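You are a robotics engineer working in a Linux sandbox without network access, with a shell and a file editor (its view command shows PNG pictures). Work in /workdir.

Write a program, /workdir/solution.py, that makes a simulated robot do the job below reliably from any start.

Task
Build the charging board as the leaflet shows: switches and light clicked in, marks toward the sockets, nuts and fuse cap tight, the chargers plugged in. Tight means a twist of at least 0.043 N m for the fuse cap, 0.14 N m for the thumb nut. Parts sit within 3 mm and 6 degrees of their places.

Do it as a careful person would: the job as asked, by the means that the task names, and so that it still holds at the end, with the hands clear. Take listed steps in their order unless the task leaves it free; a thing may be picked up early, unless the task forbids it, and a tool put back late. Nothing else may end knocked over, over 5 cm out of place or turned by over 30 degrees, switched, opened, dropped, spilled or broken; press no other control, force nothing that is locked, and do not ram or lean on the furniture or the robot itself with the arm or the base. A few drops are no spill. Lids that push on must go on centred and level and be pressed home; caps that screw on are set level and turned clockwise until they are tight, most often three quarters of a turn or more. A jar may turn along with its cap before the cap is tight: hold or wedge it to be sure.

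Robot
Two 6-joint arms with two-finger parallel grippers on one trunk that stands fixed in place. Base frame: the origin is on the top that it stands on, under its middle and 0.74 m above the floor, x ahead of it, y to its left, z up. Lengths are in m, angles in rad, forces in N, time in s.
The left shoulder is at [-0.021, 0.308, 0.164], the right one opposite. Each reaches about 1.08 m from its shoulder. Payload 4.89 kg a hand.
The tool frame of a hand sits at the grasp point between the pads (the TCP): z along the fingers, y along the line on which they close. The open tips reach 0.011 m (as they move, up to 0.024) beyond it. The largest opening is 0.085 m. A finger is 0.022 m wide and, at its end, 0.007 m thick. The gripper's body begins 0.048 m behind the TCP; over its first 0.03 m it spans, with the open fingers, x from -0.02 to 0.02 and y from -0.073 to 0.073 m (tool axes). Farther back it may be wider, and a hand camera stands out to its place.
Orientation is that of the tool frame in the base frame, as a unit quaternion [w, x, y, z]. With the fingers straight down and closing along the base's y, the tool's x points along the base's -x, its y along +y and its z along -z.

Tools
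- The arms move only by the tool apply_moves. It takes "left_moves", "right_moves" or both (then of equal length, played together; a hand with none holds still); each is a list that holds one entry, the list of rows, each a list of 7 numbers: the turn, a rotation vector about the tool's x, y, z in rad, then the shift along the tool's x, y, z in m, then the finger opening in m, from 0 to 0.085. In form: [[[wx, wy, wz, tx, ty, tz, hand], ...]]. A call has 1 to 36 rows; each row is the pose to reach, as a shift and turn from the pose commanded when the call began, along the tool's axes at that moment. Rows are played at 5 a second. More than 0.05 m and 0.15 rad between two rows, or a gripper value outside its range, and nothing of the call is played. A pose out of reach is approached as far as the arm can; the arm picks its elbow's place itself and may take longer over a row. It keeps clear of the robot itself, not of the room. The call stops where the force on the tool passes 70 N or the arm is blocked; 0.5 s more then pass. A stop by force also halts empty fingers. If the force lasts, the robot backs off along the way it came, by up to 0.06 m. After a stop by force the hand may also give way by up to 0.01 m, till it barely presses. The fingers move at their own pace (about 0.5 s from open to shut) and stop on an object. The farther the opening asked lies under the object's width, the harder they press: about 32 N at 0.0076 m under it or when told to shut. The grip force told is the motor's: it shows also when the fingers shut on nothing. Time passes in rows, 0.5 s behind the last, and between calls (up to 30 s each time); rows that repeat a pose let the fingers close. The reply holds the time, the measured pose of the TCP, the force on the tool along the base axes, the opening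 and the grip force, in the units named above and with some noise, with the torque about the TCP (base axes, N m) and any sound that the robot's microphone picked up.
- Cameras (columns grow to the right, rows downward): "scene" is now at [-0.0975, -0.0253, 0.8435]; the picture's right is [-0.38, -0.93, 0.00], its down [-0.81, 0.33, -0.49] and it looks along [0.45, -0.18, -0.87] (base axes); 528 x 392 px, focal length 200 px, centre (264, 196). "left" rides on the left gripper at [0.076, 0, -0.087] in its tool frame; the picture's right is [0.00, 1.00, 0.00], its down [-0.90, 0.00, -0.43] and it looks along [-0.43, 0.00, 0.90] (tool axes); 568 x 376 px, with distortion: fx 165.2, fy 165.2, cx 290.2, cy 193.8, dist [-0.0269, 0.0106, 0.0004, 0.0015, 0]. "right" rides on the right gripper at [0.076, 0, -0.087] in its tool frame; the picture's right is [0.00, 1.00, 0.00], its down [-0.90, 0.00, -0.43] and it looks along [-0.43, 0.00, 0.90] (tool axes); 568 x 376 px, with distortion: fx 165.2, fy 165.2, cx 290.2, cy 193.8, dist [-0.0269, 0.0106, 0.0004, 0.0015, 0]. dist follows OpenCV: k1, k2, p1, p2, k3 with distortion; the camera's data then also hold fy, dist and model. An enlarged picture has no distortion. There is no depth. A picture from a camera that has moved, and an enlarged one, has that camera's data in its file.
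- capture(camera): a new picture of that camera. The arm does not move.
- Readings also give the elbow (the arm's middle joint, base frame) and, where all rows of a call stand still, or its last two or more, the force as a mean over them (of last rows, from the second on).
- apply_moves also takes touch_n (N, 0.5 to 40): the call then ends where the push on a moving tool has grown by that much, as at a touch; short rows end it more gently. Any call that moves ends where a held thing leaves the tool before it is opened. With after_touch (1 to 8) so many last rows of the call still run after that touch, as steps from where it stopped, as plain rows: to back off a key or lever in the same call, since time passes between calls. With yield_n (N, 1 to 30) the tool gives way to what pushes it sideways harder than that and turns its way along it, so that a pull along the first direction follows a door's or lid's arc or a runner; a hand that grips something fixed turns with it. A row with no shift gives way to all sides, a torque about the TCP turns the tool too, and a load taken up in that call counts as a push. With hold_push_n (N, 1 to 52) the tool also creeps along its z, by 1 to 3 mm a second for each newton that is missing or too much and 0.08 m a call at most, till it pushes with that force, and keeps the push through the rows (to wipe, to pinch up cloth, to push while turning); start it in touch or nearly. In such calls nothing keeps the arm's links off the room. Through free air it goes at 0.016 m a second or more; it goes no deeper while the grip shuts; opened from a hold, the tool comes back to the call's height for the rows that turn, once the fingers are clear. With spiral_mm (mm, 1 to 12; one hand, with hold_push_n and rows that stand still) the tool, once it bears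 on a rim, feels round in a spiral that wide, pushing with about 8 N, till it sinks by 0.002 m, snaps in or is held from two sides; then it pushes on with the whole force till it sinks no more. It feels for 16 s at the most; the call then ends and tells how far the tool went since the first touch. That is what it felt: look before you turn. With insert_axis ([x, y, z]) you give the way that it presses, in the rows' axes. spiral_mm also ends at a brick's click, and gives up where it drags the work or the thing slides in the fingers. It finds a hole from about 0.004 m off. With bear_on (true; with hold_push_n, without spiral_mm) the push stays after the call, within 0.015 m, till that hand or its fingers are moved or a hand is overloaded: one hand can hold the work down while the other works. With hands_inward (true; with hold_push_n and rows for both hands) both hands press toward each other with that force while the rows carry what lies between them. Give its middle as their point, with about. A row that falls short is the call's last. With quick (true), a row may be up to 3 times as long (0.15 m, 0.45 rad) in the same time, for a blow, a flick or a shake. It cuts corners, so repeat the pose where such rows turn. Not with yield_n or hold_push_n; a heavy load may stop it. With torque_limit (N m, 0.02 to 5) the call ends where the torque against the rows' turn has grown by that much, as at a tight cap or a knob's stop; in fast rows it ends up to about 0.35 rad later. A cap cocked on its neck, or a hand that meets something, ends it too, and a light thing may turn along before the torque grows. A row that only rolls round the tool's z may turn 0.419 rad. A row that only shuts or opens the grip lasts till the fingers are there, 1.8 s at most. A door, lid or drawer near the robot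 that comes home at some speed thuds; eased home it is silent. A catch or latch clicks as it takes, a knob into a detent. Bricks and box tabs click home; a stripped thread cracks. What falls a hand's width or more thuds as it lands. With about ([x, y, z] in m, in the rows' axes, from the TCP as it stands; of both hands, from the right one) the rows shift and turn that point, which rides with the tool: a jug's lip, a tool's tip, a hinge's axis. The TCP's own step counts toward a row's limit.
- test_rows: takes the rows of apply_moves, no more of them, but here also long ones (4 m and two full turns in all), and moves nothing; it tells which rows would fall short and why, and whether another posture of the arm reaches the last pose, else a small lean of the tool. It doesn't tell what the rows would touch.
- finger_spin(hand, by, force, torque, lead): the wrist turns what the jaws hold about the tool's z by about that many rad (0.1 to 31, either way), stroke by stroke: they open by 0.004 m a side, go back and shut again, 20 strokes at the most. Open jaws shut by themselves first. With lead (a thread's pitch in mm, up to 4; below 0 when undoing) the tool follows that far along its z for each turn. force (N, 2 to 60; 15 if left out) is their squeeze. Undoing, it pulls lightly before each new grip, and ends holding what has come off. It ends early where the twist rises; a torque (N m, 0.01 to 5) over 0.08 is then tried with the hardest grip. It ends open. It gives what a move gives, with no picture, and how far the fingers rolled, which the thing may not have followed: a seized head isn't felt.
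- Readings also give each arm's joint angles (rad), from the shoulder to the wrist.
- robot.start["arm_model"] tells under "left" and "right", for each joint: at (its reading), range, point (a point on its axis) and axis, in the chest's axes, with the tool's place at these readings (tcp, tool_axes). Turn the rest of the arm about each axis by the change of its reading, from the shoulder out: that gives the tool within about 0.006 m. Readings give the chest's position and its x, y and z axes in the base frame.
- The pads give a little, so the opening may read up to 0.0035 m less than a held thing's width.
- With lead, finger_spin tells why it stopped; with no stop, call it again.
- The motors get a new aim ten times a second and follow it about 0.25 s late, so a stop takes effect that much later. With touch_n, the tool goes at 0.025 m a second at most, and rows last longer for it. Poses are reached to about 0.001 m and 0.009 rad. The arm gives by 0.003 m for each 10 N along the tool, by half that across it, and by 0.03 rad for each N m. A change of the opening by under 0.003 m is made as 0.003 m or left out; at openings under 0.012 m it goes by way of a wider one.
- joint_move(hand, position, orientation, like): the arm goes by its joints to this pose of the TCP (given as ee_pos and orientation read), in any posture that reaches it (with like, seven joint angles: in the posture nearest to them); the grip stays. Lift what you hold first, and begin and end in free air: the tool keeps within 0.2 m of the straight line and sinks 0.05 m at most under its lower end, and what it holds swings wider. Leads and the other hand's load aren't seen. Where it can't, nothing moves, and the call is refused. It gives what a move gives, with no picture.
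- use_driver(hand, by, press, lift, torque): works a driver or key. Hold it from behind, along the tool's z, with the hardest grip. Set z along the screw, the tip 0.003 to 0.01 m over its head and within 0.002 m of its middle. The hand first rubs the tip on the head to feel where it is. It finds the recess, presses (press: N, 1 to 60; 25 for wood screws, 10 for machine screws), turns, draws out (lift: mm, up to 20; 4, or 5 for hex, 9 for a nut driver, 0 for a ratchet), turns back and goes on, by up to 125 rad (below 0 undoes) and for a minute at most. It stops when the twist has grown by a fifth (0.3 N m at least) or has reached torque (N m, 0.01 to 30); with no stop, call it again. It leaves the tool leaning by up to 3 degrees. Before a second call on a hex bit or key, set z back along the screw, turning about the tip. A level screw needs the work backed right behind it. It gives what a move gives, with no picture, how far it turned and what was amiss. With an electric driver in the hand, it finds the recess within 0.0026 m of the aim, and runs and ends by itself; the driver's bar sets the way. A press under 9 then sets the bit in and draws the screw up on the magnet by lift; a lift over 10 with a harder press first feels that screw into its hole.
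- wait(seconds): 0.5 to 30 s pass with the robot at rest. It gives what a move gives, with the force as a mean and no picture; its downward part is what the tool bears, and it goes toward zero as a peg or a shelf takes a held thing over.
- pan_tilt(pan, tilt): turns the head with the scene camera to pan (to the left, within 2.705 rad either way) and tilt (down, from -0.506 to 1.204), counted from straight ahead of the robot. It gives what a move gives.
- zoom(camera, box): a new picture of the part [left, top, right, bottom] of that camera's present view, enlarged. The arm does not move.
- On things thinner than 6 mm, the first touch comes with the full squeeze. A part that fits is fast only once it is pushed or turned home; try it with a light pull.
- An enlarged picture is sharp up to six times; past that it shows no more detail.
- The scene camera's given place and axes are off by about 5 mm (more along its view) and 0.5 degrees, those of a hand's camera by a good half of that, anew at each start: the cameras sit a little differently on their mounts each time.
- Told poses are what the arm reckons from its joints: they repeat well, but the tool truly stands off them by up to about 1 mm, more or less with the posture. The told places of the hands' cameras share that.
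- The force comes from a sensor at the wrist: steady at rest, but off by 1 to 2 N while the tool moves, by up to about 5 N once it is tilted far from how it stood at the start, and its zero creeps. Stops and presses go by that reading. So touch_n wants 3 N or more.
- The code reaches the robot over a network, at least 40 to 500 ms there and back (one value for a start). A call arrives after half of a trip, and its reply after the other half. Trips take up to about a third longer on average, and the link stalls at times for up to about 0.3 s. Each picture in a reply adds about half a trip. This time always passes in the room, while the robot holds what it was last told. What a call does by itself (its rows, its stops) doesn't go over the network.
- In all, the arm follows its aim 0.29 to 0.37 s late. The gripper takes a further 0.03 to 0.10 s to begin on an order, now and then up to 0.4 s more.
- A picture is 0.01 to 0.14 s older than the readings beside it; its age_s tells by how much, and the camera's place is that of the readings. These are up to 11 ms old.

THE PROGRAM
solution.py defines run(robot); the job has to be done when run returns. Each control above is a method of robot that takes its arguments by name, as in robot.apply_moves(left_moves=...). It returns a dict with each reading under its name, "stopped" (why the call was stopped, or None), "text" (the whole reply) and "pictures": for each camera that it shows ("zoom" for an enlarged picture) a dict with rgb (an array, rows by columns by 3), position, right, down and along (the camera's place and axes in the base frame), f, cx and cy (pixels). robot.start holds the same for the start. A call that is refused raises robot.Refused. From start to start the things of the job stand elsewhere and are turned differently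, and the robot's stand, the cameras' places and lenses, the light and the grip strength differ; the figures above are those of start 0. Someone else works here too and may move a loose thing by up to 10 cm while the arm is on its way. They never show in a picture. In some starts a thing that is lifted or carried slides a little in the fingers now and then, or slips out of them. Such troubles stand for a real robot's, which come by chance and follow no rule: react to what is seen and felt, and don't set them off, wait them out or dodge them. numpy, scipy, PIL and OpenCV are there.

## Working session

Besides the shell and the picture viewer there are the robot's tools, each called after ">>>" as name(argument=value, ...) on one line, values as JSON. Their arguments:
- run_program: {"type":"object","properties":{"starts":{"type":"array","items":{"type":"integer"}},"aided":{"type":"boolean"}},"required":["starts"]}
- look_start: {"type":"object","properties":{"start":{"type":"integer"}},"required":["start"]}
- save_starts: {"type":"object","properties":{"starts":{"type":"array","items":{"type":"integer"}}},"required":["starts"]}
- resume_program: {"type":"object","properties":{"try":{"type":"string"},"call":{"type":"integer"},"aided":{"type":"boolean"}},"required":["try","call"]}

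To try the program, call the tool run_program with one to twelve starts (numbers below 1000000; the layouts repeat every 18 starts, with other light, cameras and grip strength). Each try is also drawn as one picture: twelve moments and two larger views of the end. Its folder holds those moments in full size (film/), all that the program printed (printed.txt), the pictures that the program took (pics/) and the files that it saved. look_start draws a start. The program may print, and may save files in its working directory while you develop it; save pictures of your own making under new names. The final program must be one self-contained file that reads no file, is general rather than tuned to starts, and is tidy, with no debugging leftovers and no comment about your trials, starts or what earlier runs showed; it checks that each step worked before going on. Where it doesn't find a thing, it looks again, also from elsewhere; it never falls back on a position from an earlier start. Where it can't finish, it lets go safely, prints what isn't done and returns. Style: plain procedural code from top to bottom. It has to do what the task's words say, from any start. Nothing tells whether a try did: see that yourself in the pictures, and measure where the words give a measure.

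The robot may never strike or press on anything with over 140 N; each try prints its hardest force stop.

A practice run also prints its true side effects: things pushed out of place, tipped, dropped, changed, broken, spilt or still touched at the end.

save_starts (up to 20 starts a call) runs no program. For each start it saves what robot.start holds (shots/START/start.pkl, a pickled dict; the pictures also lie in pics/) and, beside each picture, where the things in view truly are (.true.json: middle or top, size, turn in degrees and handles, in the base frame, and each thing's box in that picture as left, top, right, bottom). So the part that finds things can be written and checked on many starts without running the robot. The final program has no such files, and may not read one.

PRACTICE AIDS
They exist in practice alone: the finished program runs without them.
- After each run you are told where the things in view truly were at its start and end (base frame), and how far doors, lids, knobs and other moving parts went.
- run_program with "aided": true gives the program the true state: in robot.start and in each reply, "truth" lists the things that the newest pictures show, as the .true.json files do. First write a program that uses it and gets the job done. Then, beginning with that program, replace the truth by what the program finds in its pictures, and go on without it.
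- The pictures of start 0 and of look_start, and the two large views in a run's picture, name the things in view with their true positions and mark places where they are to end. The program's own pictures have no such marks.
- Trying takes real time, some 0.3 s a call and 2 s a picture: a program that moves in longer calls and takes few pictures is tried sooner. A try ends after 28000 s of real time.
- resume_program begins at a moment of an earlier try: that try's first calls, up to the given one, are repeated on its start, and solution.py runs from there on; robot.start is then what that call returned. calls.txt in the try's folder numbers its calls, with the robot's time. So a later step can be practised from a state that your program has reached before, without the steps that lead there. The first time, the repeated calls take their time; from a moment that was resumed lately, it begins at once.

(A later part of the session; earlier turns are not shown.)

```bash
cd /workdir; ls; wc -l src/*.py dev/*.py; cat build.sh; nproc
```

```text
__pycache__
build.sh
dev
pics
runs
shots
solution.py
src
start0
tmp
    64 src/10_poses.py
   143 src/20_models.py
   202 src/40_arm.py
   253 src/45_motion.py
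   273 src/50_vision.py
   257 src/55_finding.py
   124 src/60_survey.py
   135 src/65_looking.py
   183 src/70_planning.py
   123 src/75_handling.py
    66 src/80_fitting.py
    55 src/90_run.py
   142 dev/debug.py
    22 dev/e1.py
     6 dev/e2.py
    55 dev/e3.py
    26 dev/e4.py
    22 dev/e5.py
     3 dev/e6.py
    12 dev/e7.py
     7 dev/ed.py
    20 dev/meas.py
    92 dev/meas2.py
    43 dev/meas3.py
    36 dev/off.py
   198 dev/v0.py
   113 dev/xlib.py
  2675 total
#!/bin/bash
# build.sh            -> final solution.py ; build.sh dev/a.py dev/b.py -> dev build with these appended
cd /workdir; cat src/*.py "$@" > solution.py; python -m py_compile solution.py && wc -l solution.py
2
```

```bash
cd /workdir; cat src/10_poses.py src/20_models.py
```

```text
"""Build the charging board of the leaflet: sockets, switches, light, cover, nuts, fuse, cap and chargers.

Things are found by matching small solid models to the pictures. A part that lies wrongly, or where
no upright grip reaches it, is first set down upright on a free spot (a charger in the wooden rack).
It is then taken from above, lined up with its place in the hand's own picture, and pushed or
screwed home. Poses are 4 x 4 matrices in the base frame.
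"""
import re

import cv2
import numpy as np
from scipy.sparse.csgraph import dijkstra
from scipy.spatial import ConvexHull
from scipy.spatial.transform import Rotation

PI = np.pi
EX, EY, EZ = np.eye(3)
MM = 0.001


# ---------------------------------------------------------------- poses

def turn(vector):
    """Rotation matrix of a rotation vector."""
    return cv2.Rodrigues(np.asarray(vector, float))[0]


def turn_vector(matrix):
    return Rotation.from_matrix(matrix[:3, :3]).as_rotvec()


def pose(place=(0, 0, 0), rotation=None):
    T = np.eye(4)
    T[:3, 3] = place
    if rotation is not None:
        T[:3, :3] = rotation
    return T


def shift(x, y, z):
    return pose((x, y, z))


def spin(axis, angle):
    return pose(rotation=turn(axis * angle))


def inverse(T):
    return pose(-T[:3, :3].T @ T[:3, 3], T[:3, :3].T)


def carry(T, points):
    return np.asarray(points) @ T[:3, :3].T + T[:3, 3]


def nudged(T, change):
    """T shifted by change[:3] and turned about its own origin by change[3:], in the outer axes."""
    return pose(T[:3, 3] + change[:3], turn(change[3:]) @ T[:3, :3])


def apart(A, B):
    """Distance and angle between two poses."""
    cosine = (np.trace(A[:3, :3].T @ B[:3, :3]) - 1) / 2
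    return np.linalg.norm(A[:3, 3] - B[:3, 3]), np.arccos(np.clip(cosine, -1, 1))


# ---------------------------------------------------------------- shapes of the things (mm)

GREY, WHITE, BLACK, SHADE, WINDOW, BRASS, DULL, RED, ORANGE, BROWN, WOOD, GROOVE, STEEL, GLOSS = range(14)
PALETTE = np.array([(85, 90, 93), (184, 185, 182), (29, 29, 30), (93, 92, 83), (57, 59, 62), (127, 97, 47), (51, 39, 17),
                    (147, 42, 37), (161, 89, 32), (90, 59, 42), (137, 108, 71), (74, 57, 38), (127, 127, 121), (40, 40, 41)], np.float32)
DARKEST = np.array([-0.08, 0.5, -2.5, -0.5, -0.7, -1.2, -1.5, -0.6, -0.4, -0.6, -0.6, -0.75, -0.2, -2.5], np.float32)
LIGHTEST = np.array([0.06, 0.95, -0.5, 0.35, 0.0, 0.45, -0.3, -0.1, 0.15, -0.1, 0.35, -0.25, 0.9, 0.15], np.float32)
FILM = 0.02
FEET, BASE_TOP, COVER_TOP, RACK_TOP = 0.002, 0.036, 0.008, 0.03
COLUMNS = (-60, 0, 60, 120)
STUDS = ((-159, 4), (159, -4))
HOLDER = (-115, 33)


def block(x, y, width, depth, z0, z1, corner=0.0, edge=0.0):
    """Corner points of a box, with its upright edges (corner) or all its edges (edge) rounded."""
    radius = max(corner, edge)
    arc = np.linspace(0, PI / 2, 5 if radius > 1.5 else 3 if radius else 1)
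    points = []
    for lean in arc if edge else [0.0]:
        r = radius - edge * (1 - np.cos(lean))
        inset = edge * (1 - np.sin(lean))
        for sx, sy, z in ((sx, sy, z) for sx in (-1, 1) for sy in (-1, 1) for z in (z0 + inset, z1 - inset)):
            points += [(x + sx * (width / 2 - radius + r * np.cos(a)), y + sy * (depth / 2 - radius + r * np.sin(a)), z)
                       for a in arc]
    return np.array(points) * MM


def drum(x, y, *rings):
    """Points of an upright body of revolution; each ring is (diameter, height)."""
    angles = np.arange(24) * PI / 12
    return np.array([(x + d / 2 * np.cos(a), y + d / 2 * np.sin(a), z) for d, z in rings for a in angles]) * MM


def patch(x, y, width, depth, z):
    return block(x, y, width, depth, z, z + FILM)


def spot(x, y, diameter, z):
    return drum(x, y, (diameter, z), (diameter, z + FILM))


def slanted(points):
    """Tips what lies above a switch's frame to the slope of its rocker."""
    return points - np.outer((points[:, 2] > 31 * MM) * points[:, 1] * 0.097, EZ)


def shape(solids, spacing=1.5):
    """A model made of convex solids (points, colour): their faces, and samples along their edges."""
    model = {"planes": [], "colours": [], "points": [], "bounds": [], "boxes": []}
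    samples = []
    for points, colour in solids:
        hull = ConvexHull(points)
        normals = hull.equations[:, :3]
        middle, half = (points.max(0) + points.min(0)) / 2, np.ptp(points, axis=0) / 2
        model["planes"].append(hull.equations[np.unique(hull.equations.round(5), axis=0, return_index=True)[1]])
        model["colours"].append(colour)
        model["points"].append(points[hull.vertices])
        model["bounds"].append((middle, np.linalg.norm(points - middle, axis=1).max()))
        if half.min() > 0.8 * MM:
            circular = np.linalg.norm((points - middle)[:, :2], axis=1).max() < 1.01 * half[:2].min()
            model["boxes"].append((pose(middle), half, half[0] if circular else 0.0))
        for i, neighbours in enumerate(hull.neighbors):
            for k, j in enumerate(neighbours):
                bend = normals[i] @ normals[j]
                if j < i or bend > 0.9999:
                    continue
                a, b = points[np.delete(hull.simplices[i], k)]
                length = np.linalg.norm(b - a)
                count = int(length / (spacing * MM) + 0.7)
                samples += [(*(a + (b - a) * (n + 0.5) / count), *((b - a) / length), *normals[i], *normals[j], bend < 0.75)
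                            for n in range(count)]
    model["edges"] = np.array(samples)
    model["hull"] = np.vstack(model["points"])[ConvexHull(np.vstack(model["points"])).vertices]
    model["middle"] = (model["hull"].max(0) + model["hull"].min(0)) / 2
    model["radius"] = np.linalg.norm(model["hull"] - model["middle"], axis=1).max()
    return model


def openings(socket, extra, z, colour):
    """The pockets of the base, or the windows of the cover."""
    holes = [patch(x, 33, socket, socket, z) for x in COLUMNS]
    holes += [patch(x, -37, 22 + extra, 38 + extra, z) for x in COLUMNS]
    holes += [patch(-112, -37, 34 + extra, 38 + extra, z), spot(-157, -45, 13.9 + extra, z)]
    return [(hole, colour) for hole in holes]


def switch_shape(width, rocker, mark):
    return shape([(block(0, 0, width, 38, 0, 18, edge=0.8), BLACK), (block(0, 0, width, 38, 18, 30, edge=0.8), WHITE),
                  (slanted(block(0, 0, width - 4.3, 29.8, 29, 32.6)), rocker),
                  (slanted(block(0, 9.7, 10.1, 5.6, 32.6, 32.7)), mark)], 1.0)


def charger_shape(colour):
    pins = [block(0, 11.1, 3.8, 7.8, -22.2, 0), block(11.1, -11.1, 6, 3.8, -17.4, 0), block(-11.1, -11.1, 6, 3.8, -17.4, 0)]
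    port = [(patch(0, -7.5, 13.6, 6.6, 34), STEEL), (patch(0, -7.5, 11.6, 4.6, 34 + FILM), BLACK)]
    return shape([(block(0, 0, 42, 44, 0, 34, edge=4), colour)] + port + [(pin, BRASS) for pin in pins], 1.0)


def leaflet_shape():
    lean = spin(EX, np.arctan2(262, 147))
    model = shape([(carry(lean, block(0, 150, 424, 300, -1, 0)), WHITE)], 5.0)
    model["boxes"] = [(lean @ shift(0, 0.15, -0.01), np.array([0.217, 0.157, 0.015]), 0.0),
                      (shift(0, 0.17, 0.13), np.array([0.217, 0.035, 0.13]), 0.0)]
    return model


MODELS = {
    "base": shape([(block(0, 0, 350, 136, 2, 36, corner=6), WHITE), (drum(*HOLDER, (15.9, 36), (15.9, 49)), BLACK)]
                  + [(drum(x, y, (5.9, 36), (5.9, 53), (4, 54)), BRASS) for x, y in STUDS]
                  + openings(50.8, 0.8, 36, SHADE), 2.0),
    "cover": shape([(block(0, 0, 350, 136, 0, 8, corner=6), BROWN), (block(23.5, -4.5, 221, 12, 8, 21), BROWN),
                    (patch(23.5, -4.5, 220.7, 11.3, 21), WHITE), (spot(*HOLDER, 17.4, 8), WINDOW)]
                   + [(spot(x, y, 7.6, 8), BLACK) for x, y in STUDS] + openings(45.2, 1.2, 8, WINDOW), 2.0),
    "leaflet": leaflet_shape(),
    "rack": shape([(block(0, y, 260, 10, 0, 30, edge=0.8), WOOD) for y in (-23, 23)]
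                  + [(block(0, 0, 260, 36, 0, 4.5), GROOVE)], 2.0),
    "stand": shape([(block(0, 0, 40, 40, 0, 13, corner=1.2), WOOD)], 1.0),
    "socket": shape([(block(0, 0, 50, 50, 0, 18, corner=3), BLACK), (block(0, 0, 44.1, 44.1, 18, 30, corner=2.5), WHITE),
                     (patch(0, 11.1, 4.7, 8.7, 30), BLACK), (patch(11.1, -11.1, 7, 4.7, 30), BLACK),
                     (patch(-11.1, -11.1, 7, 4.7, 30), BLACK)], 1.0),
    "main switch": switch_shape(34, RED, WHITE),
    "small switch": switch_shape(22, WHITE, RED),
    "pilot light": shape([(drum(0, 0, (11.7, 0), (13.6, 1), (13.6, 23.8)), BLACK),
                          (drum(0, 0, (13.8, 23.8), (13.8, 31.8), (7.7, 34.9)), ORANGE)], 1.0),
    "thumb nut": shape([(drum(0, 0, (16, 0), (16, 6.5)), DULL), (drum(0, 0, (22, 6.5), (22, 17)), DULL),
                        (spot(0, 0, 21.9, 17), BRASS), (spot(0, 0, 7.7, 17 + FILM), DULL)], 1.0),
    "fuse": shape([(drum(0, 0, (5.5, 0), (5.5, 25)), STEEL)], 0.7),
    "fuse cap": shape([(drum(0, 0, (24, 0), (24, 16.8), (20, 19)), BLACK)], 1.0),
    "white charger": charger_shape(WHITE),
    "black charger": charger_shape(BLACK),
}
COUNTS = {"base": 1, "cover": 1, "leaflet": 1, "rack": 1, "stand": 1, "socket": 4, "main switch": 1, "small switch": 4,
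          "pilot light": 1, "thumb nut": 2, "fuse": 1, "fuse cap": 1, "white charger": 2, "black charger": 2}
LARGE = ("leaflet", "cover", "base", "rack")
ROUND = ("pilot light", "thumb nut", "fuse", "fuse cap")
CHARGERS = ("white charger", "black charger")
FURNITURE = LARGE + ("stand",)
LYING = CHARGERS + ("small switch", "pilot light")

state = {}
```

```bash
cd /workdir; cat src/40_arm.py src/45_motion.py
```

```text
# ---------------------------------------------------------------- the arms and what they must keep clear of
# A posture is (heading, reach, height, pitch, bend, roll): the first joint, the TCP's place in the arm's plane,
# the wrist's pitch in that plane, and the last two joints. The left arm is the mirror image of the right one.

HANDS = ("left", "right")
MIRROR = {"left": np.array([1.0, -1, 1]), "right": np.ones(3)}
FOOT = np.array([0.06, -0.42, 0.0])
SHOULDER = FOOT + 0.164 * EZ
UPPER, FORE, OFFSET, WRIST, TOOL = 0.425, 0.392, 0.134, 0.1, 0.2421
WIDEST = 0.085
PACE = np.array([2.4, 4.5, 4.5, 1.4, 1.4, 1.4])
MAST = [(shift(0, 0, 0.02), np.array([0.051, 0.051, 0.02]), 0.051),
        (shift(0, 0, 0.06), np.array([0.045, 0.035, 0.03]), 0.02),
        (shift(-0.028, 0, 0.097), np.array([0.096, 0.026, 0.011]), 0.0),
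        (shift(-0.087, 0, 0.45) @ spin(EY, -0.204), np.array([0.02, 0.02, 0.36]), 0.02),
        (shift(-0.14, 0, 0.85), np.array([0.1, 0.1, 0.08]), 0.1)]
MAST += [(pose(FOOT * MIRROR[hand] + 0.02 * EZ), np.array([0.077, 0.077, 0.02]), 0.077) for hand in HANDS]


def other(hand):
    return HANDS[hand == "left"]


def tip_reach(opening):
    """How far the finger tips stand beyond the TCP."""
    return np.sqrt(0.0575 ** 2 - (opening / 2 - 0.0055) ** 2) - 0.033


def postures(hand, tools):
    """The postures that give these tool poses."""
    tools = np.reshape(tools, (-1, 4, 4))
    place, x, z = (tools[:, :3, k] * MIRROR[hand] for k in (3, 0, 2))
    wrist = place - TOOL * z - FOOT
    spread = np.maximum(np.hypot(wrist[:, 0], wrist[:, 1]), OFFSET)
    heading = (np.arctan2(wrist[:, 1], wrist[:, 0]) - np.arcsin(OFFSET / spread) + PI) % (2 * PI) - PI
    out = np.stack([np.cos(heading), np.sin(heading), 0 * heading], axis=1)
    pitch = np.arctan2(-np.sum(z * out, axis=1), -z[:, 2])
    bend = np.arccos(np.clip(np.sum(z * np.cross(EZ, out), axis=1), -1, 1))
    zero = np.outer(np.sin(pitch), EZ) - np.cos(pitch)[:, None] * out
    roll = np.arctan2(np.sum(x * np.cross(z, zero), axis=1), np.sum(x * zero, axis=1))
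    return np.stack([heading, np.sum((place - FOOT) * out, axis=1), place[:, 2], pitch, bend, roll], axis=1)


def arm(hand, postures_):
    """For each posture: the tool's pose, the links as capsules (start, end, radius), and whether the joints allow it."""
    heading, reach, height, pitch, bend, roll = np.reshape(postures_, (-1, 6)).T[:, :, None]
    out = np.cos(heading) * EX + np.sin(heading) * EY
    side = np.cross(EZ, out)
    ahead = np.cos(pitch) * out - np.sin(pitch) * EZ
    z = np.cos(bend) * side - np.sin(bend) * (np.sin(pitch) * out + np.cos(pitch) * EZ)
    x = -np.cos(roll) * ahead - np.sin(roll) * np.cross(z, ahead)
    place = FOOT + reach * out + (OFFSET + TOOL * np.cos(bend)) * side + height * EZ
    wrist = place - TOOL * z
    knee = wrist - WRIST * ahead - OFFSET * side
    far, high = np.sum((knee - SHOULDER) * out, axis=1, keepdims=True), (knee - SHOULDER)[:, 2:]
    fold = np.arccos(np.clip((far ** 2 + high ** 2 - UPPER ** 2 - FORE ** 2) / (2 * UPPER * FORE), -1, 1))
    lift = np.arctan2(far, high) - np.arctan2(FORE * np.sin(fold), UPPER + FORE * np.cos(fold))
    elbow = SHOULDER + UPPER * (np.sin(lift) * out + np.cos(lift) * EZ)
    joints = np.hstack([heading, lift, fold, lift + fold - pitch, bend, roll, far + WRIST * np.cos(pitch)])
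    allowed = np.all((joints > (-2.92, -1.6, 0.25, -1.1, 0.35, -3.02, 0.07)) & (joints < (2.92, 1.9, 2.72, 4.7, 2.8, 3.02, 2)), axis=1)
    links = [(FOOT + 0 * out, SHOULDER + 0.02 * EZ + 0 * out, 0.064),
             (SHOULDER + 0.04 * side, SHOULDER + 0.158 * side, 0.062),
             (SHOULDER + 0.138 * side, elbow + 0.138 * side, 0.052),
             (elbow + 0.02 * side, elbow + 0.15 * side, 0.062),
             (elbow + 0.007 * side, knee + 0.007 * side, 0.042),
             (knee - 0.013 * side, knee + 0.127 * side, 0.042),
             (wrist - 0.11 * ahead, wrist + 0.01 * ahead, 0.042),
             (wrist - 0.02 * z, wrist + 0.1 * z, 0.042)]
    mirror = MIRROR[hand]
    x, z = x * mirror, z * mirror
    tools = np.tile(np.eye(4), (len(x), 1, 1))
    tools[:, :3] = np.stack([x, np.cross(z, x), z, place * mirror], axis=2)
    return tools, [(a * mirror, b * mirror, radius) for a, b, radius in links], allowed


def effort(a, b):
    """About how many seconds an arm needs between postures."""
    return np.linalg.norm((a - b) * PACE, axis=-1)


def hand_balls(opening):
    """The gripper as balls (x, y, z, radius) in the tool frame."""
    tip, y = tip_reach(opening), opening / 2
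    lever = np.array([0.057 + 0.1 * opening, -0.062 - 0.29 * opening])
    knuckle = np.array([y + 0.025, tip - 0.048])
    finger = [(x, y + 0.0035, tip - z, 0.0035) for x in (-0.0075, -0.0025, 0.0025, 0.0075) for z in (0.0035, 0.009, 0.016, 0.024, 0.032)]
    finger += [(x, y + d, tip, 0.0) for x in (-0.011, 0.011) for d in (0, 0.007)]
    finger += [(x, y + 0.009, tip - z, 0.004) for x in (-0.004, 0.004) for z in (0.01, 0.018, 0.027)]
    finger += [(x, y + 0.01, tip - 0.044, 0.009) for x in (-0.009, 0.009)]
    finger += [(x, 0.5 * y + 0.011, 0.5 * tip - 0.061, 0.009) for x in (-0.012, 0.012)]
    finger += [(x, *(knuckle + (lever - knuckle) * k), 0.0085) for x in (-0.007, 0.007) for k in (0, 0.33, 0.67, 1)]
    finger += [(0, 0.012, -0.067, 0.02), (0, 0.024, -0.085, 0.021)]
    body = [(0, 0, -0.122, 0.041), (0.026, 0, -0.108, 0.013), (0.082, 0, -0.098, 0.021), (0.055, 0, -0.112, 0.012),
            (-0.041, 0, -0.095, 0.022), (-0.041, 0, -0.112, 0.022)]
    return np.vstack([finger, np.array(finger) * (1, -1, 1, 1), body])


def load_balls(kind, grip):
    """A held thing as balls in the tool frame; grip is its pose in that frame."""
    balls = []
    for frame, half, _ in MODELS[kind]["boxes"]:
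        radius = min(half.min(), 0.004)
        step = 0.02 if kind in LARGE else 0.014
        axes = [np.linspace(radius - h, h - radius, int(2 * (h - radius) / step) + 2) for h in half]
        points = np.unique(np.stack(np.meshgrid(*axes), axis=-1).reshape(-1, 3), axis=0)
        balls += [(*point, radius) for point in carry(grip @ frame, points)]
    return np.array(balls)


def boxes_of(things):
    """Boxes (frame, half size, corner radius) round these things."""
    return [(thing["T"] @ frame, half, corner) for thing in things for frame, half, corner in MODELS[thing["kind"]]["boxes"]]


def all_but(*skipped):
    return [thing for thing in state["things"] if not any(thing is o for o in skipped)]


def box_gaps(balls, boxes, within=0.04):
    """For each set of balls (set, ball, 4), its least gap to the boxes, up to within."""
    gaps = np.full(len(balls), within)
    if not len(boxes) or not len(balls):
        return gaps
    frames, halves = np.array([box[0] for box in boxes]), np.array([box[1] for box in boxes])
    extents = np.einsum("nij,nj->ni", np.abs(frames[:, :3, :3]), halves) + within
    lows, highs = frames[:, :3, 3] - extents, frames[:, :3, 3] + extents
    low, high = balls[..., :3] - balls[..., 3:], balls[..., :3] + balls[..., 3:]
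    near = np.all((low.min(1)[:, None] < highs) & (high.max(1)[:, None] > lows), axis=2)
    for k in np.flatnonzero(near.any(0)):
        sets = np.flatnonzero(near[:, k])
        i, j = np.nonzero(low[sets, :, 2] < highs[k, 2])
        chosen, corner = balls[sets[i], j], boxes[k][2]
        q = np.abs((chosen[:, :3] - frames[k, :3, 3]) @ frames[k, :3, :3]) - halves[k] + (corner, corner, 0)
        flat = np.hypot(np.maximum(q[:, 0], 0), np.maximum(q[:, 1], 0)) + np.minimum(q[:, :2].max(1), 0) - corner
        gap = np.hypot(np.maximum(flat, 0), np.maximum(q[:, 2], 0)) + np.minimum(np.maximum(flat, q[:, 2]), 0)
        np.minimum.at(gaps, sets[i], gap - chosen[:, 3])
    return gaps


def capsule_gaps(balls, capsules):
    """For each set of balls, its least gap to the capsules (one for all sets, or one for each)."""
    gaps = np.full(max([len(balls)] + [len(a) for a, _, _ in capsules]), np.inf)
    for a, b, radius in capsules:
        axis, offset = (b - a)[:, None], balls[..., :3] - a[:, None]
        along = np.clip(np.sum(offset * axis, axis=2) / np.sum(axis * axis, axis=2), 0, 1)
        gaps = np.minimum(gaps, (np.linalg.norm(offset - along[..., None] * axis, axis=2) - balls[..., 3]).min(1) - radius)
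    return gaps


def placed(tools, balls):
    """Balls of the tool frame, for each tool pose."""
    points = np.einsum("nij,kj->nki", tools[:, :3, :3], balls[:, :3]) + tools[:, None, :3, 3]
    return np.concatenate([points, np.broadcast_to(balls[None, :, 3:], (*points.shape[:2], 1))], axis=2)


def link_balls(links):
    balls = []
    for a, b, radius in links:
        for k in np.linspace(0, 1, int(np.linalg.norm(b[0] - a[0]) / (0.7 * radius)) + 2):
            balls.append(np.hstack([a + (b - a) * k, np.full((len(a), 1), radius)]))
    return np.stack(balls, axis=1)


def whole_arm(hand, postures_):
    """An arm with its empty hand, as capsules."""
    tools, links, _ = arm(hand, postures_)
    ends = [((0, 0, -0.1), (0, 0, -0.03), 0.045), ((0, -0.05, -0.06), (0, 0.05, -0.06), 0.045),
            ((0, -0.04, -0.005), (0, 0.04, -0.005), 0.03), ((-0.04, 0, -0.1), (0.08, 0, -0.1), 0.028)]
    return links + [(tools[:, :3] @ (*a, 1), tools[:, :3] @ (*b, 1), radius) for a, b, radius in ends]


def slack(hand, postures_, gripper, boxes, beside, margin, load=None, rest_margin=0.0):
    """By how much each posture keeps more than the needed room; below zero it is not to be taken.

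    The gripper's balls keep margin from the table and the boxes, and those of a load keep rest_margin.
    Everything keeps a fixed room from the wall, the mast, its own arm and the capsules beside,
    and away from postures that the robot has turned down.
    """
    postures_ = np.reshape(postures_, (-1, 6))
    result = np.full(len(postures_), -1.0)
    allowed = np.flatnonzero(arm(hand, postures_)[2])
    for first in range(0, len(allowed), 300):
        chosen = allowed[first:first + 300]
        tools, links, _ = arm(hand, postures_[chosen])
        fingers, upper, lower = placed(tools, gripper), link_balls(links[1:4]), link_balls(links[4:])
        limbs = np.concatenate([upper, lower], axis=1)
        gaps = [box_gaps(fingers, boxes) - margin, (fingers[..., 2] - fingers[..., 3]).min(1) - margin,
                box_gaps(limbs, boxes) - max(margin, 0.012), (limbs[..., 2] - limbs[..., 3]).min(1) - 0.012]
        if load is not None:
            carried = placed(tools, load)
            gaps += [box_gaps(carried, boxes) - rest_margin, (carried[..., 2] - carried[..., 3]).min(1) - rest_margin]
            fingers = np.concatenate([fingers, carried], axis=1)
        everything = np.concatenate([fingers, limbs], axis=1)
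        gaps += [box_gaps(everything, state["room"]) - 0.02, box_gaps(fingers, MAST) - 0.004, box_gaps(limbs, MAST) - 0.018,
                 capsule_gaps(everything, beside) - 0.025, capsule_gaps(lower, links[:2]) - 0.034,
                 capsule_gaps(link_balls(links[6:]), links[2:3]) - 0.034, capsule_gaps(fingers, links[:3]) - 0.027,
                 capsule_gaps(fingers, links[4:6]) - 0.02]
        gaps += [0.1 * (effort(postures_[chosen], barred) - 0.12) for barred in state["barred"][hand]]
        result[chosen] = np.min(gaps, axis=0)
    return result


# ---------------------------------------------------------------- moving

CRUISE = 0.072
ROOM = 0.012


def note_reply(reply):
    """Keep the newest readings, and move what the hands hold along with them."""
    state["reply"] = {**state["reply"], "stopped": None, **reply}
    for hand in HANDS:
        if hand + "_ee_pos" in reply:
            w, x, y, z = reply[hand + "_orientation"]
            note_tool(hand, pose(reply[hand + "_ee_pos"], Rotation.from_quat([x, y, z, w]).as_matrix()))
    return state["reply"]


def note_tool(hand, T):
    state["tool"][hand] = T
    if hand in state["held"]:
        state["held"][hand]["T"] = T @ state["held"][hand]["grip"]


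def call(control, **arguments):
    return note_reply(getattr(state["robot"], control)(**arguments))


def tool(hand):
    return state["tool"][hand]


def posture(hand):
    return postures(hand, tool(hand))[0]


def gap(hand):
    """The measured opening of the fingers."""
    return float(np.clip(state["reply"][hand + "_opening"], 0, WIDEST))


def raised(T, height):
    return shift(0, 0, height) @ T


def line(A, B, step=0.02, swing=0.1):
    """Poses on the straight way from A to B."""
    change = np.concatenate([B[:3, 3] - A[:3, 3], turn_vector(B @ inverse(A))])
    count = int(max(np.linalg.norm(change[:3]) / step, np.linalg.norm(change[3:]) / swing)) + 1
    return [nudged(A, change * (k + 1) / count) for k in range(count)]


def rows_to(hand, tools):
    """Rows for these poses; their turns run on past a half turn without a jump."""
    rows = [np.zeros(7)]
    for step in inverse(tool(hand)) @ np.array(tools):
        short = turn_vector(step)
        long = short * (1 - 2 * PI / max(np.linalg.norm(short), 1e-9))
        nearer = min((short, long), key=lambda vector: np.linalg.norm(vector - rows[-1][:3]))
        rows.append(np.array([*nearer, *step[:3, 3], state["opening"][hand]]))
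    return np.array(rows[1:])


def play(hand, tools, opening=None, **options):
    """Lead the tool through these poses; gives why it was stopped, or None."""
    if opening is not None:
        state["opening"][hand] = float(np.clip(opening, 0, WIDEST))
    stopped = None
    while len(tools) and not stopped:
        tools = line(tool(hand), tools[0], 0.047, 0.14) + tools[1:]
        rows = rows_to(hand, tools[:36])
        jumps = np.flatnonzero(np.linalg.norm(np.diff(rows[:, :3], axis=0), axis=1) > 0.148)
        rows = rows[:jumps[0] + 1] if len(jumps) else rows
        stopped = call("apply_moves", **{hand + "_moves": [rows.tolist()]}, **options)["stopped"]
        if not options and apart(tool(hand), tools[len(rows) - 1])[0] > 0.015:
            stopped = stopped or "it fell short"
        tools = tools[len(rows):]
    return stopped


def accepted(hand, tools):
    """Ask the robot whether it can lead the tool through these poses, and bar a posture that it turns down."""
    tools = tools[::-len(tools) // 36][::-1]
    found = re.search(r"\(row (\d+)", call("test_rows", **{hand + "_moves": [rows_to(hand, tools).tolist()]})["text"])
    if found:
        state["barred"][hand].append(postures(hand, tools[int(found[1]) - 1])[0])
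    return not found


def set_fingers(hand, opening):
    """Open or shut the fingers where they stand."""
    play(hand, [tool(hand)], opening)


def stump(hand):
    """The part of an arm that cannot get out of the way, as capsules."""
    return arm(hand, np.zeros(6))[1][:1]


def transit_slack(hand, postures_, gripper, load, boxes, beside):
    """Like slack, for postures on the way: these keep more room, and the hand stays above loose things."""
    balls = gripper if load is None else np.vstack([gripper, load])
    tools = arm(hand, postures_)[0]
    lowest = (tools[:, 2, :3] @ balls[:, :3].T + tools[:, 2, 3:] - balls[:, 3]).min(1)
    return np.minimum(slack(hand, postures_, gripper, boxes, beside, ROOM, load, ROOM), lowest - state["cruise"])


def between(a, b, step=0.05):
    """Postures on the straight way from a to b."""
    count = int(np.abs((b - a) * PACE).max() / step) + 1
    return a + (b - a) * np.arange(1, count + 1)[:, None] / count


def find_way(start, goal, room):
    """The corners of a short way between two postures on which room(postures) is not negative, or None."""
    def free(a, b):
        way = between(a, b)
        needed = cramped * np.clip(1.5 - np.abs((way - start) * PACE).max(1) / 0.4, 0, 1.05)
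        return all(np.all(room(way[::-stride]) >= needed[::-stride]) for stride in (6, 1))

    cramped = min(room(start)[0], 0)
    if free(start, goal):
        return [start, goal]
    random = np.random.default_rng(0)
    for spread in (0.3, 1.0, 2.0):
        nodes = start + (goal - start) * np.clip(random.uniform(-0.3, 1.3, (400, 1)), 0, 1)
        nodes += random.normal(size=(400, 6)) * spread * (0.3, 0.15, 0, 0.3, 0.3, 0.5) * random.uniform(size=(400, 1))
        nodes[:, 2] += random.uniform(0, 0.15 + 0.15 * spread, 400)
        nodes = np.vstack([start, goal, nodes[room(nodes) > 0.005][:100]])
        costs = effort(nodes[:, None], nodes) + 0.2
        checked = set()
        for _ in range(250):
            lengths, before = dijkstra(costs, indices=0, return_predecessors=True)
            if np.isinf(lengths[1]):
                break
            way = [1]
            while way[0]:
                way.insert(0, before[way[0]])
            for leg in zip(way, way[1:]):
                if leg not in checked and not free(*nodes[list(leg)]):
                    costs[leg] = costs[leg[::-1]] = np.inf
                    break
                checked.add(leg)
            else:
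                return list(nodes[way])
    return None


def way_rows(hand, corners):
    """Tool poses along a way, as far apart as rows may be, with a rest at each corner."""
    rows = []
    for a, b in zip(corners, corners[1:]):
        tools = arm(hand, np.vstack([a, between(a, b, 0.02)]))[0]
        steps = [max(np.array(apart(A, B)) / (0.044, 0.13)) for A, B in zip(tools, tools[1:])]
        covered = np.concatenate([[0], np.cumsum(steps)])
        shares = np.interp(np.linspace(0, covered[-1], int(covered[-1]) + 2)[1:], covered, np.linspace(0, 1, len(covered)))
        leg = list(arm(hand, a + (b - a) * shares[:, None])[0])
        rows += leg + leg[-1:]
    return rows


def rise(hand, low, room):
    """The lowest pose straight above low from which the hand can travel."""
    tops = [raised(low, height) for height in np.arange(0, 0.25, 0.01)]
    gaps = room(postures(hand, tops))
    return tops[np.argmax(np.minimum(gaps, 0.002))]


def perches(hand):
    """Postures in which an idle arm can wait, the nearest first."""
    now = posture(hand)
    grid = np.array([(heading, reach, height, 0, PI / 2, np.clip(now[5], -2.8, 2.8)) for heading in np.arange(-2.8, 2.81, 0.2)
                     for reach in (0.25, 0.4, 0.55, 0.7) for height in (0.35, 0.5)])
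    grid = grid[slack(hand, grid, hand_balls(WIDEST), boxes_of(state["things"]), whole_arm(other(hand), posture(other(hand))), 0.03) > 0]
    return grid[np.argsort(effort(grid, now))]


def make_room(hand, tools):
    """Move this arm, if need be, out of the way of the other one, which is to pass through these poses."""
    swept = link_balls(whole_arm(other(hand), postures(other(hand), tools))).reshape(1, -1, 4)
    if capsule_gaps(swept, whole_arm(hand, posture(hand))[1:])[0] > 0.035:
        return True
    choices = perches(hand)
    gaps = capsule_gaps(swept, whole_arm(hand, choices)[1:])
    order = np.argsort(effort(choices, posture(hand)) + 80 * np.maximum(0.1 - gaps, 0))
    return any(perch(hand, choices[k]) for k in order[gaps[order] > 0.025][:6])


def back_off(hand):
    """Draw an arm away from the other one's side."""
    choices = perches(hand)
    away = arm(hand, choices)[0][:, 1, 3] * -MIRROR[hand][1]
    any(perch(hand, choices[k]) for k in np.argsort(effort(choices, posture(hand)) + 30 * np.maximum(0.35 - away, 0))[:6])


def route(hand, goal, beside):
    """Tool poses from here straight up and across, to the lowest pose over goal that is fit for travel; or None."""
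    load = state["held"].get(hand)
    gripper = hand_balls(gap(hand) if load else max(gap(hand), state["opening"][hand]))
    balls, boxes = load and load_balls(load["kind"], load["grip"]), boxes_of(all_but(load))

    def room(postures_):
        return transit_slack(hand, postures_, gripper, balls, boxes, beside)

    here = tool(hand)
    first, last = rise(hand, here, room), rise(hand, goal, room)
    corners = find_way(*postures(hand, [first, last]), room)
    if corners is None:
        return None
    up = line(here, first) + [first] if apart(here, first)[0] > 0.002 else []
    return up + way_rows(hand, corners)


def follow(hand, tools, opening=None):
    stopped = play(hand, tools, opening)
    distance, angle = apart(tool(hand), tools[-1])
    if stopped or distance > 0.01 or angle > 0.06:
        raise RuntimeError(f"the {hand} arm did not arrive: {stopped or 'it fell short'}")


def perch(hand, goal):
    """Move an idle arm to a posture, round the other arm as it stands; tells whether there was a way."""
    tools = route(hand, arm(hand, goal)[0][0], whole_arm(other(hand), posture(other(hand))))
    if not tools or not accepted(hand, tools):
        return False
    follow(hand, tools)
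    return True


def travel(hand, goal):
    """Bring the tool over goal; the other arm makes room for that, and for the way down."""
    for _ in range(5):
        tools = route(hand, goal, stump(other(hand)))
        if tools is None:
            break
        if not make_room(other(hand), tools + [goal]):
            back_off(hand)
        elif accepted(hand, tools):
            state["busy"] = hand
            return follow(hand, tools)
    state["barred"][hand].append(postures(hand, goal)[0])
    raise RuntimeError(f"the {hand} arm finds no way")


def lower(hand, goal, touch=5.0):
    """Go level till over goal, then gently down to it or to a touch; gives how far above it the tool ended."""
    over = raised(goal, max(tool(hand)[2, 3] - goal[2, 3], 0))
    play(hand, line(tool(hand), over) + line(over, goal) + [goal], touch_n=touch)
    return tool(hand)[2, 3] - goal[2, 3]


def lift(hand, height):
    follow(hand, line(tool(hand), raised(tool(hand), height)))
```

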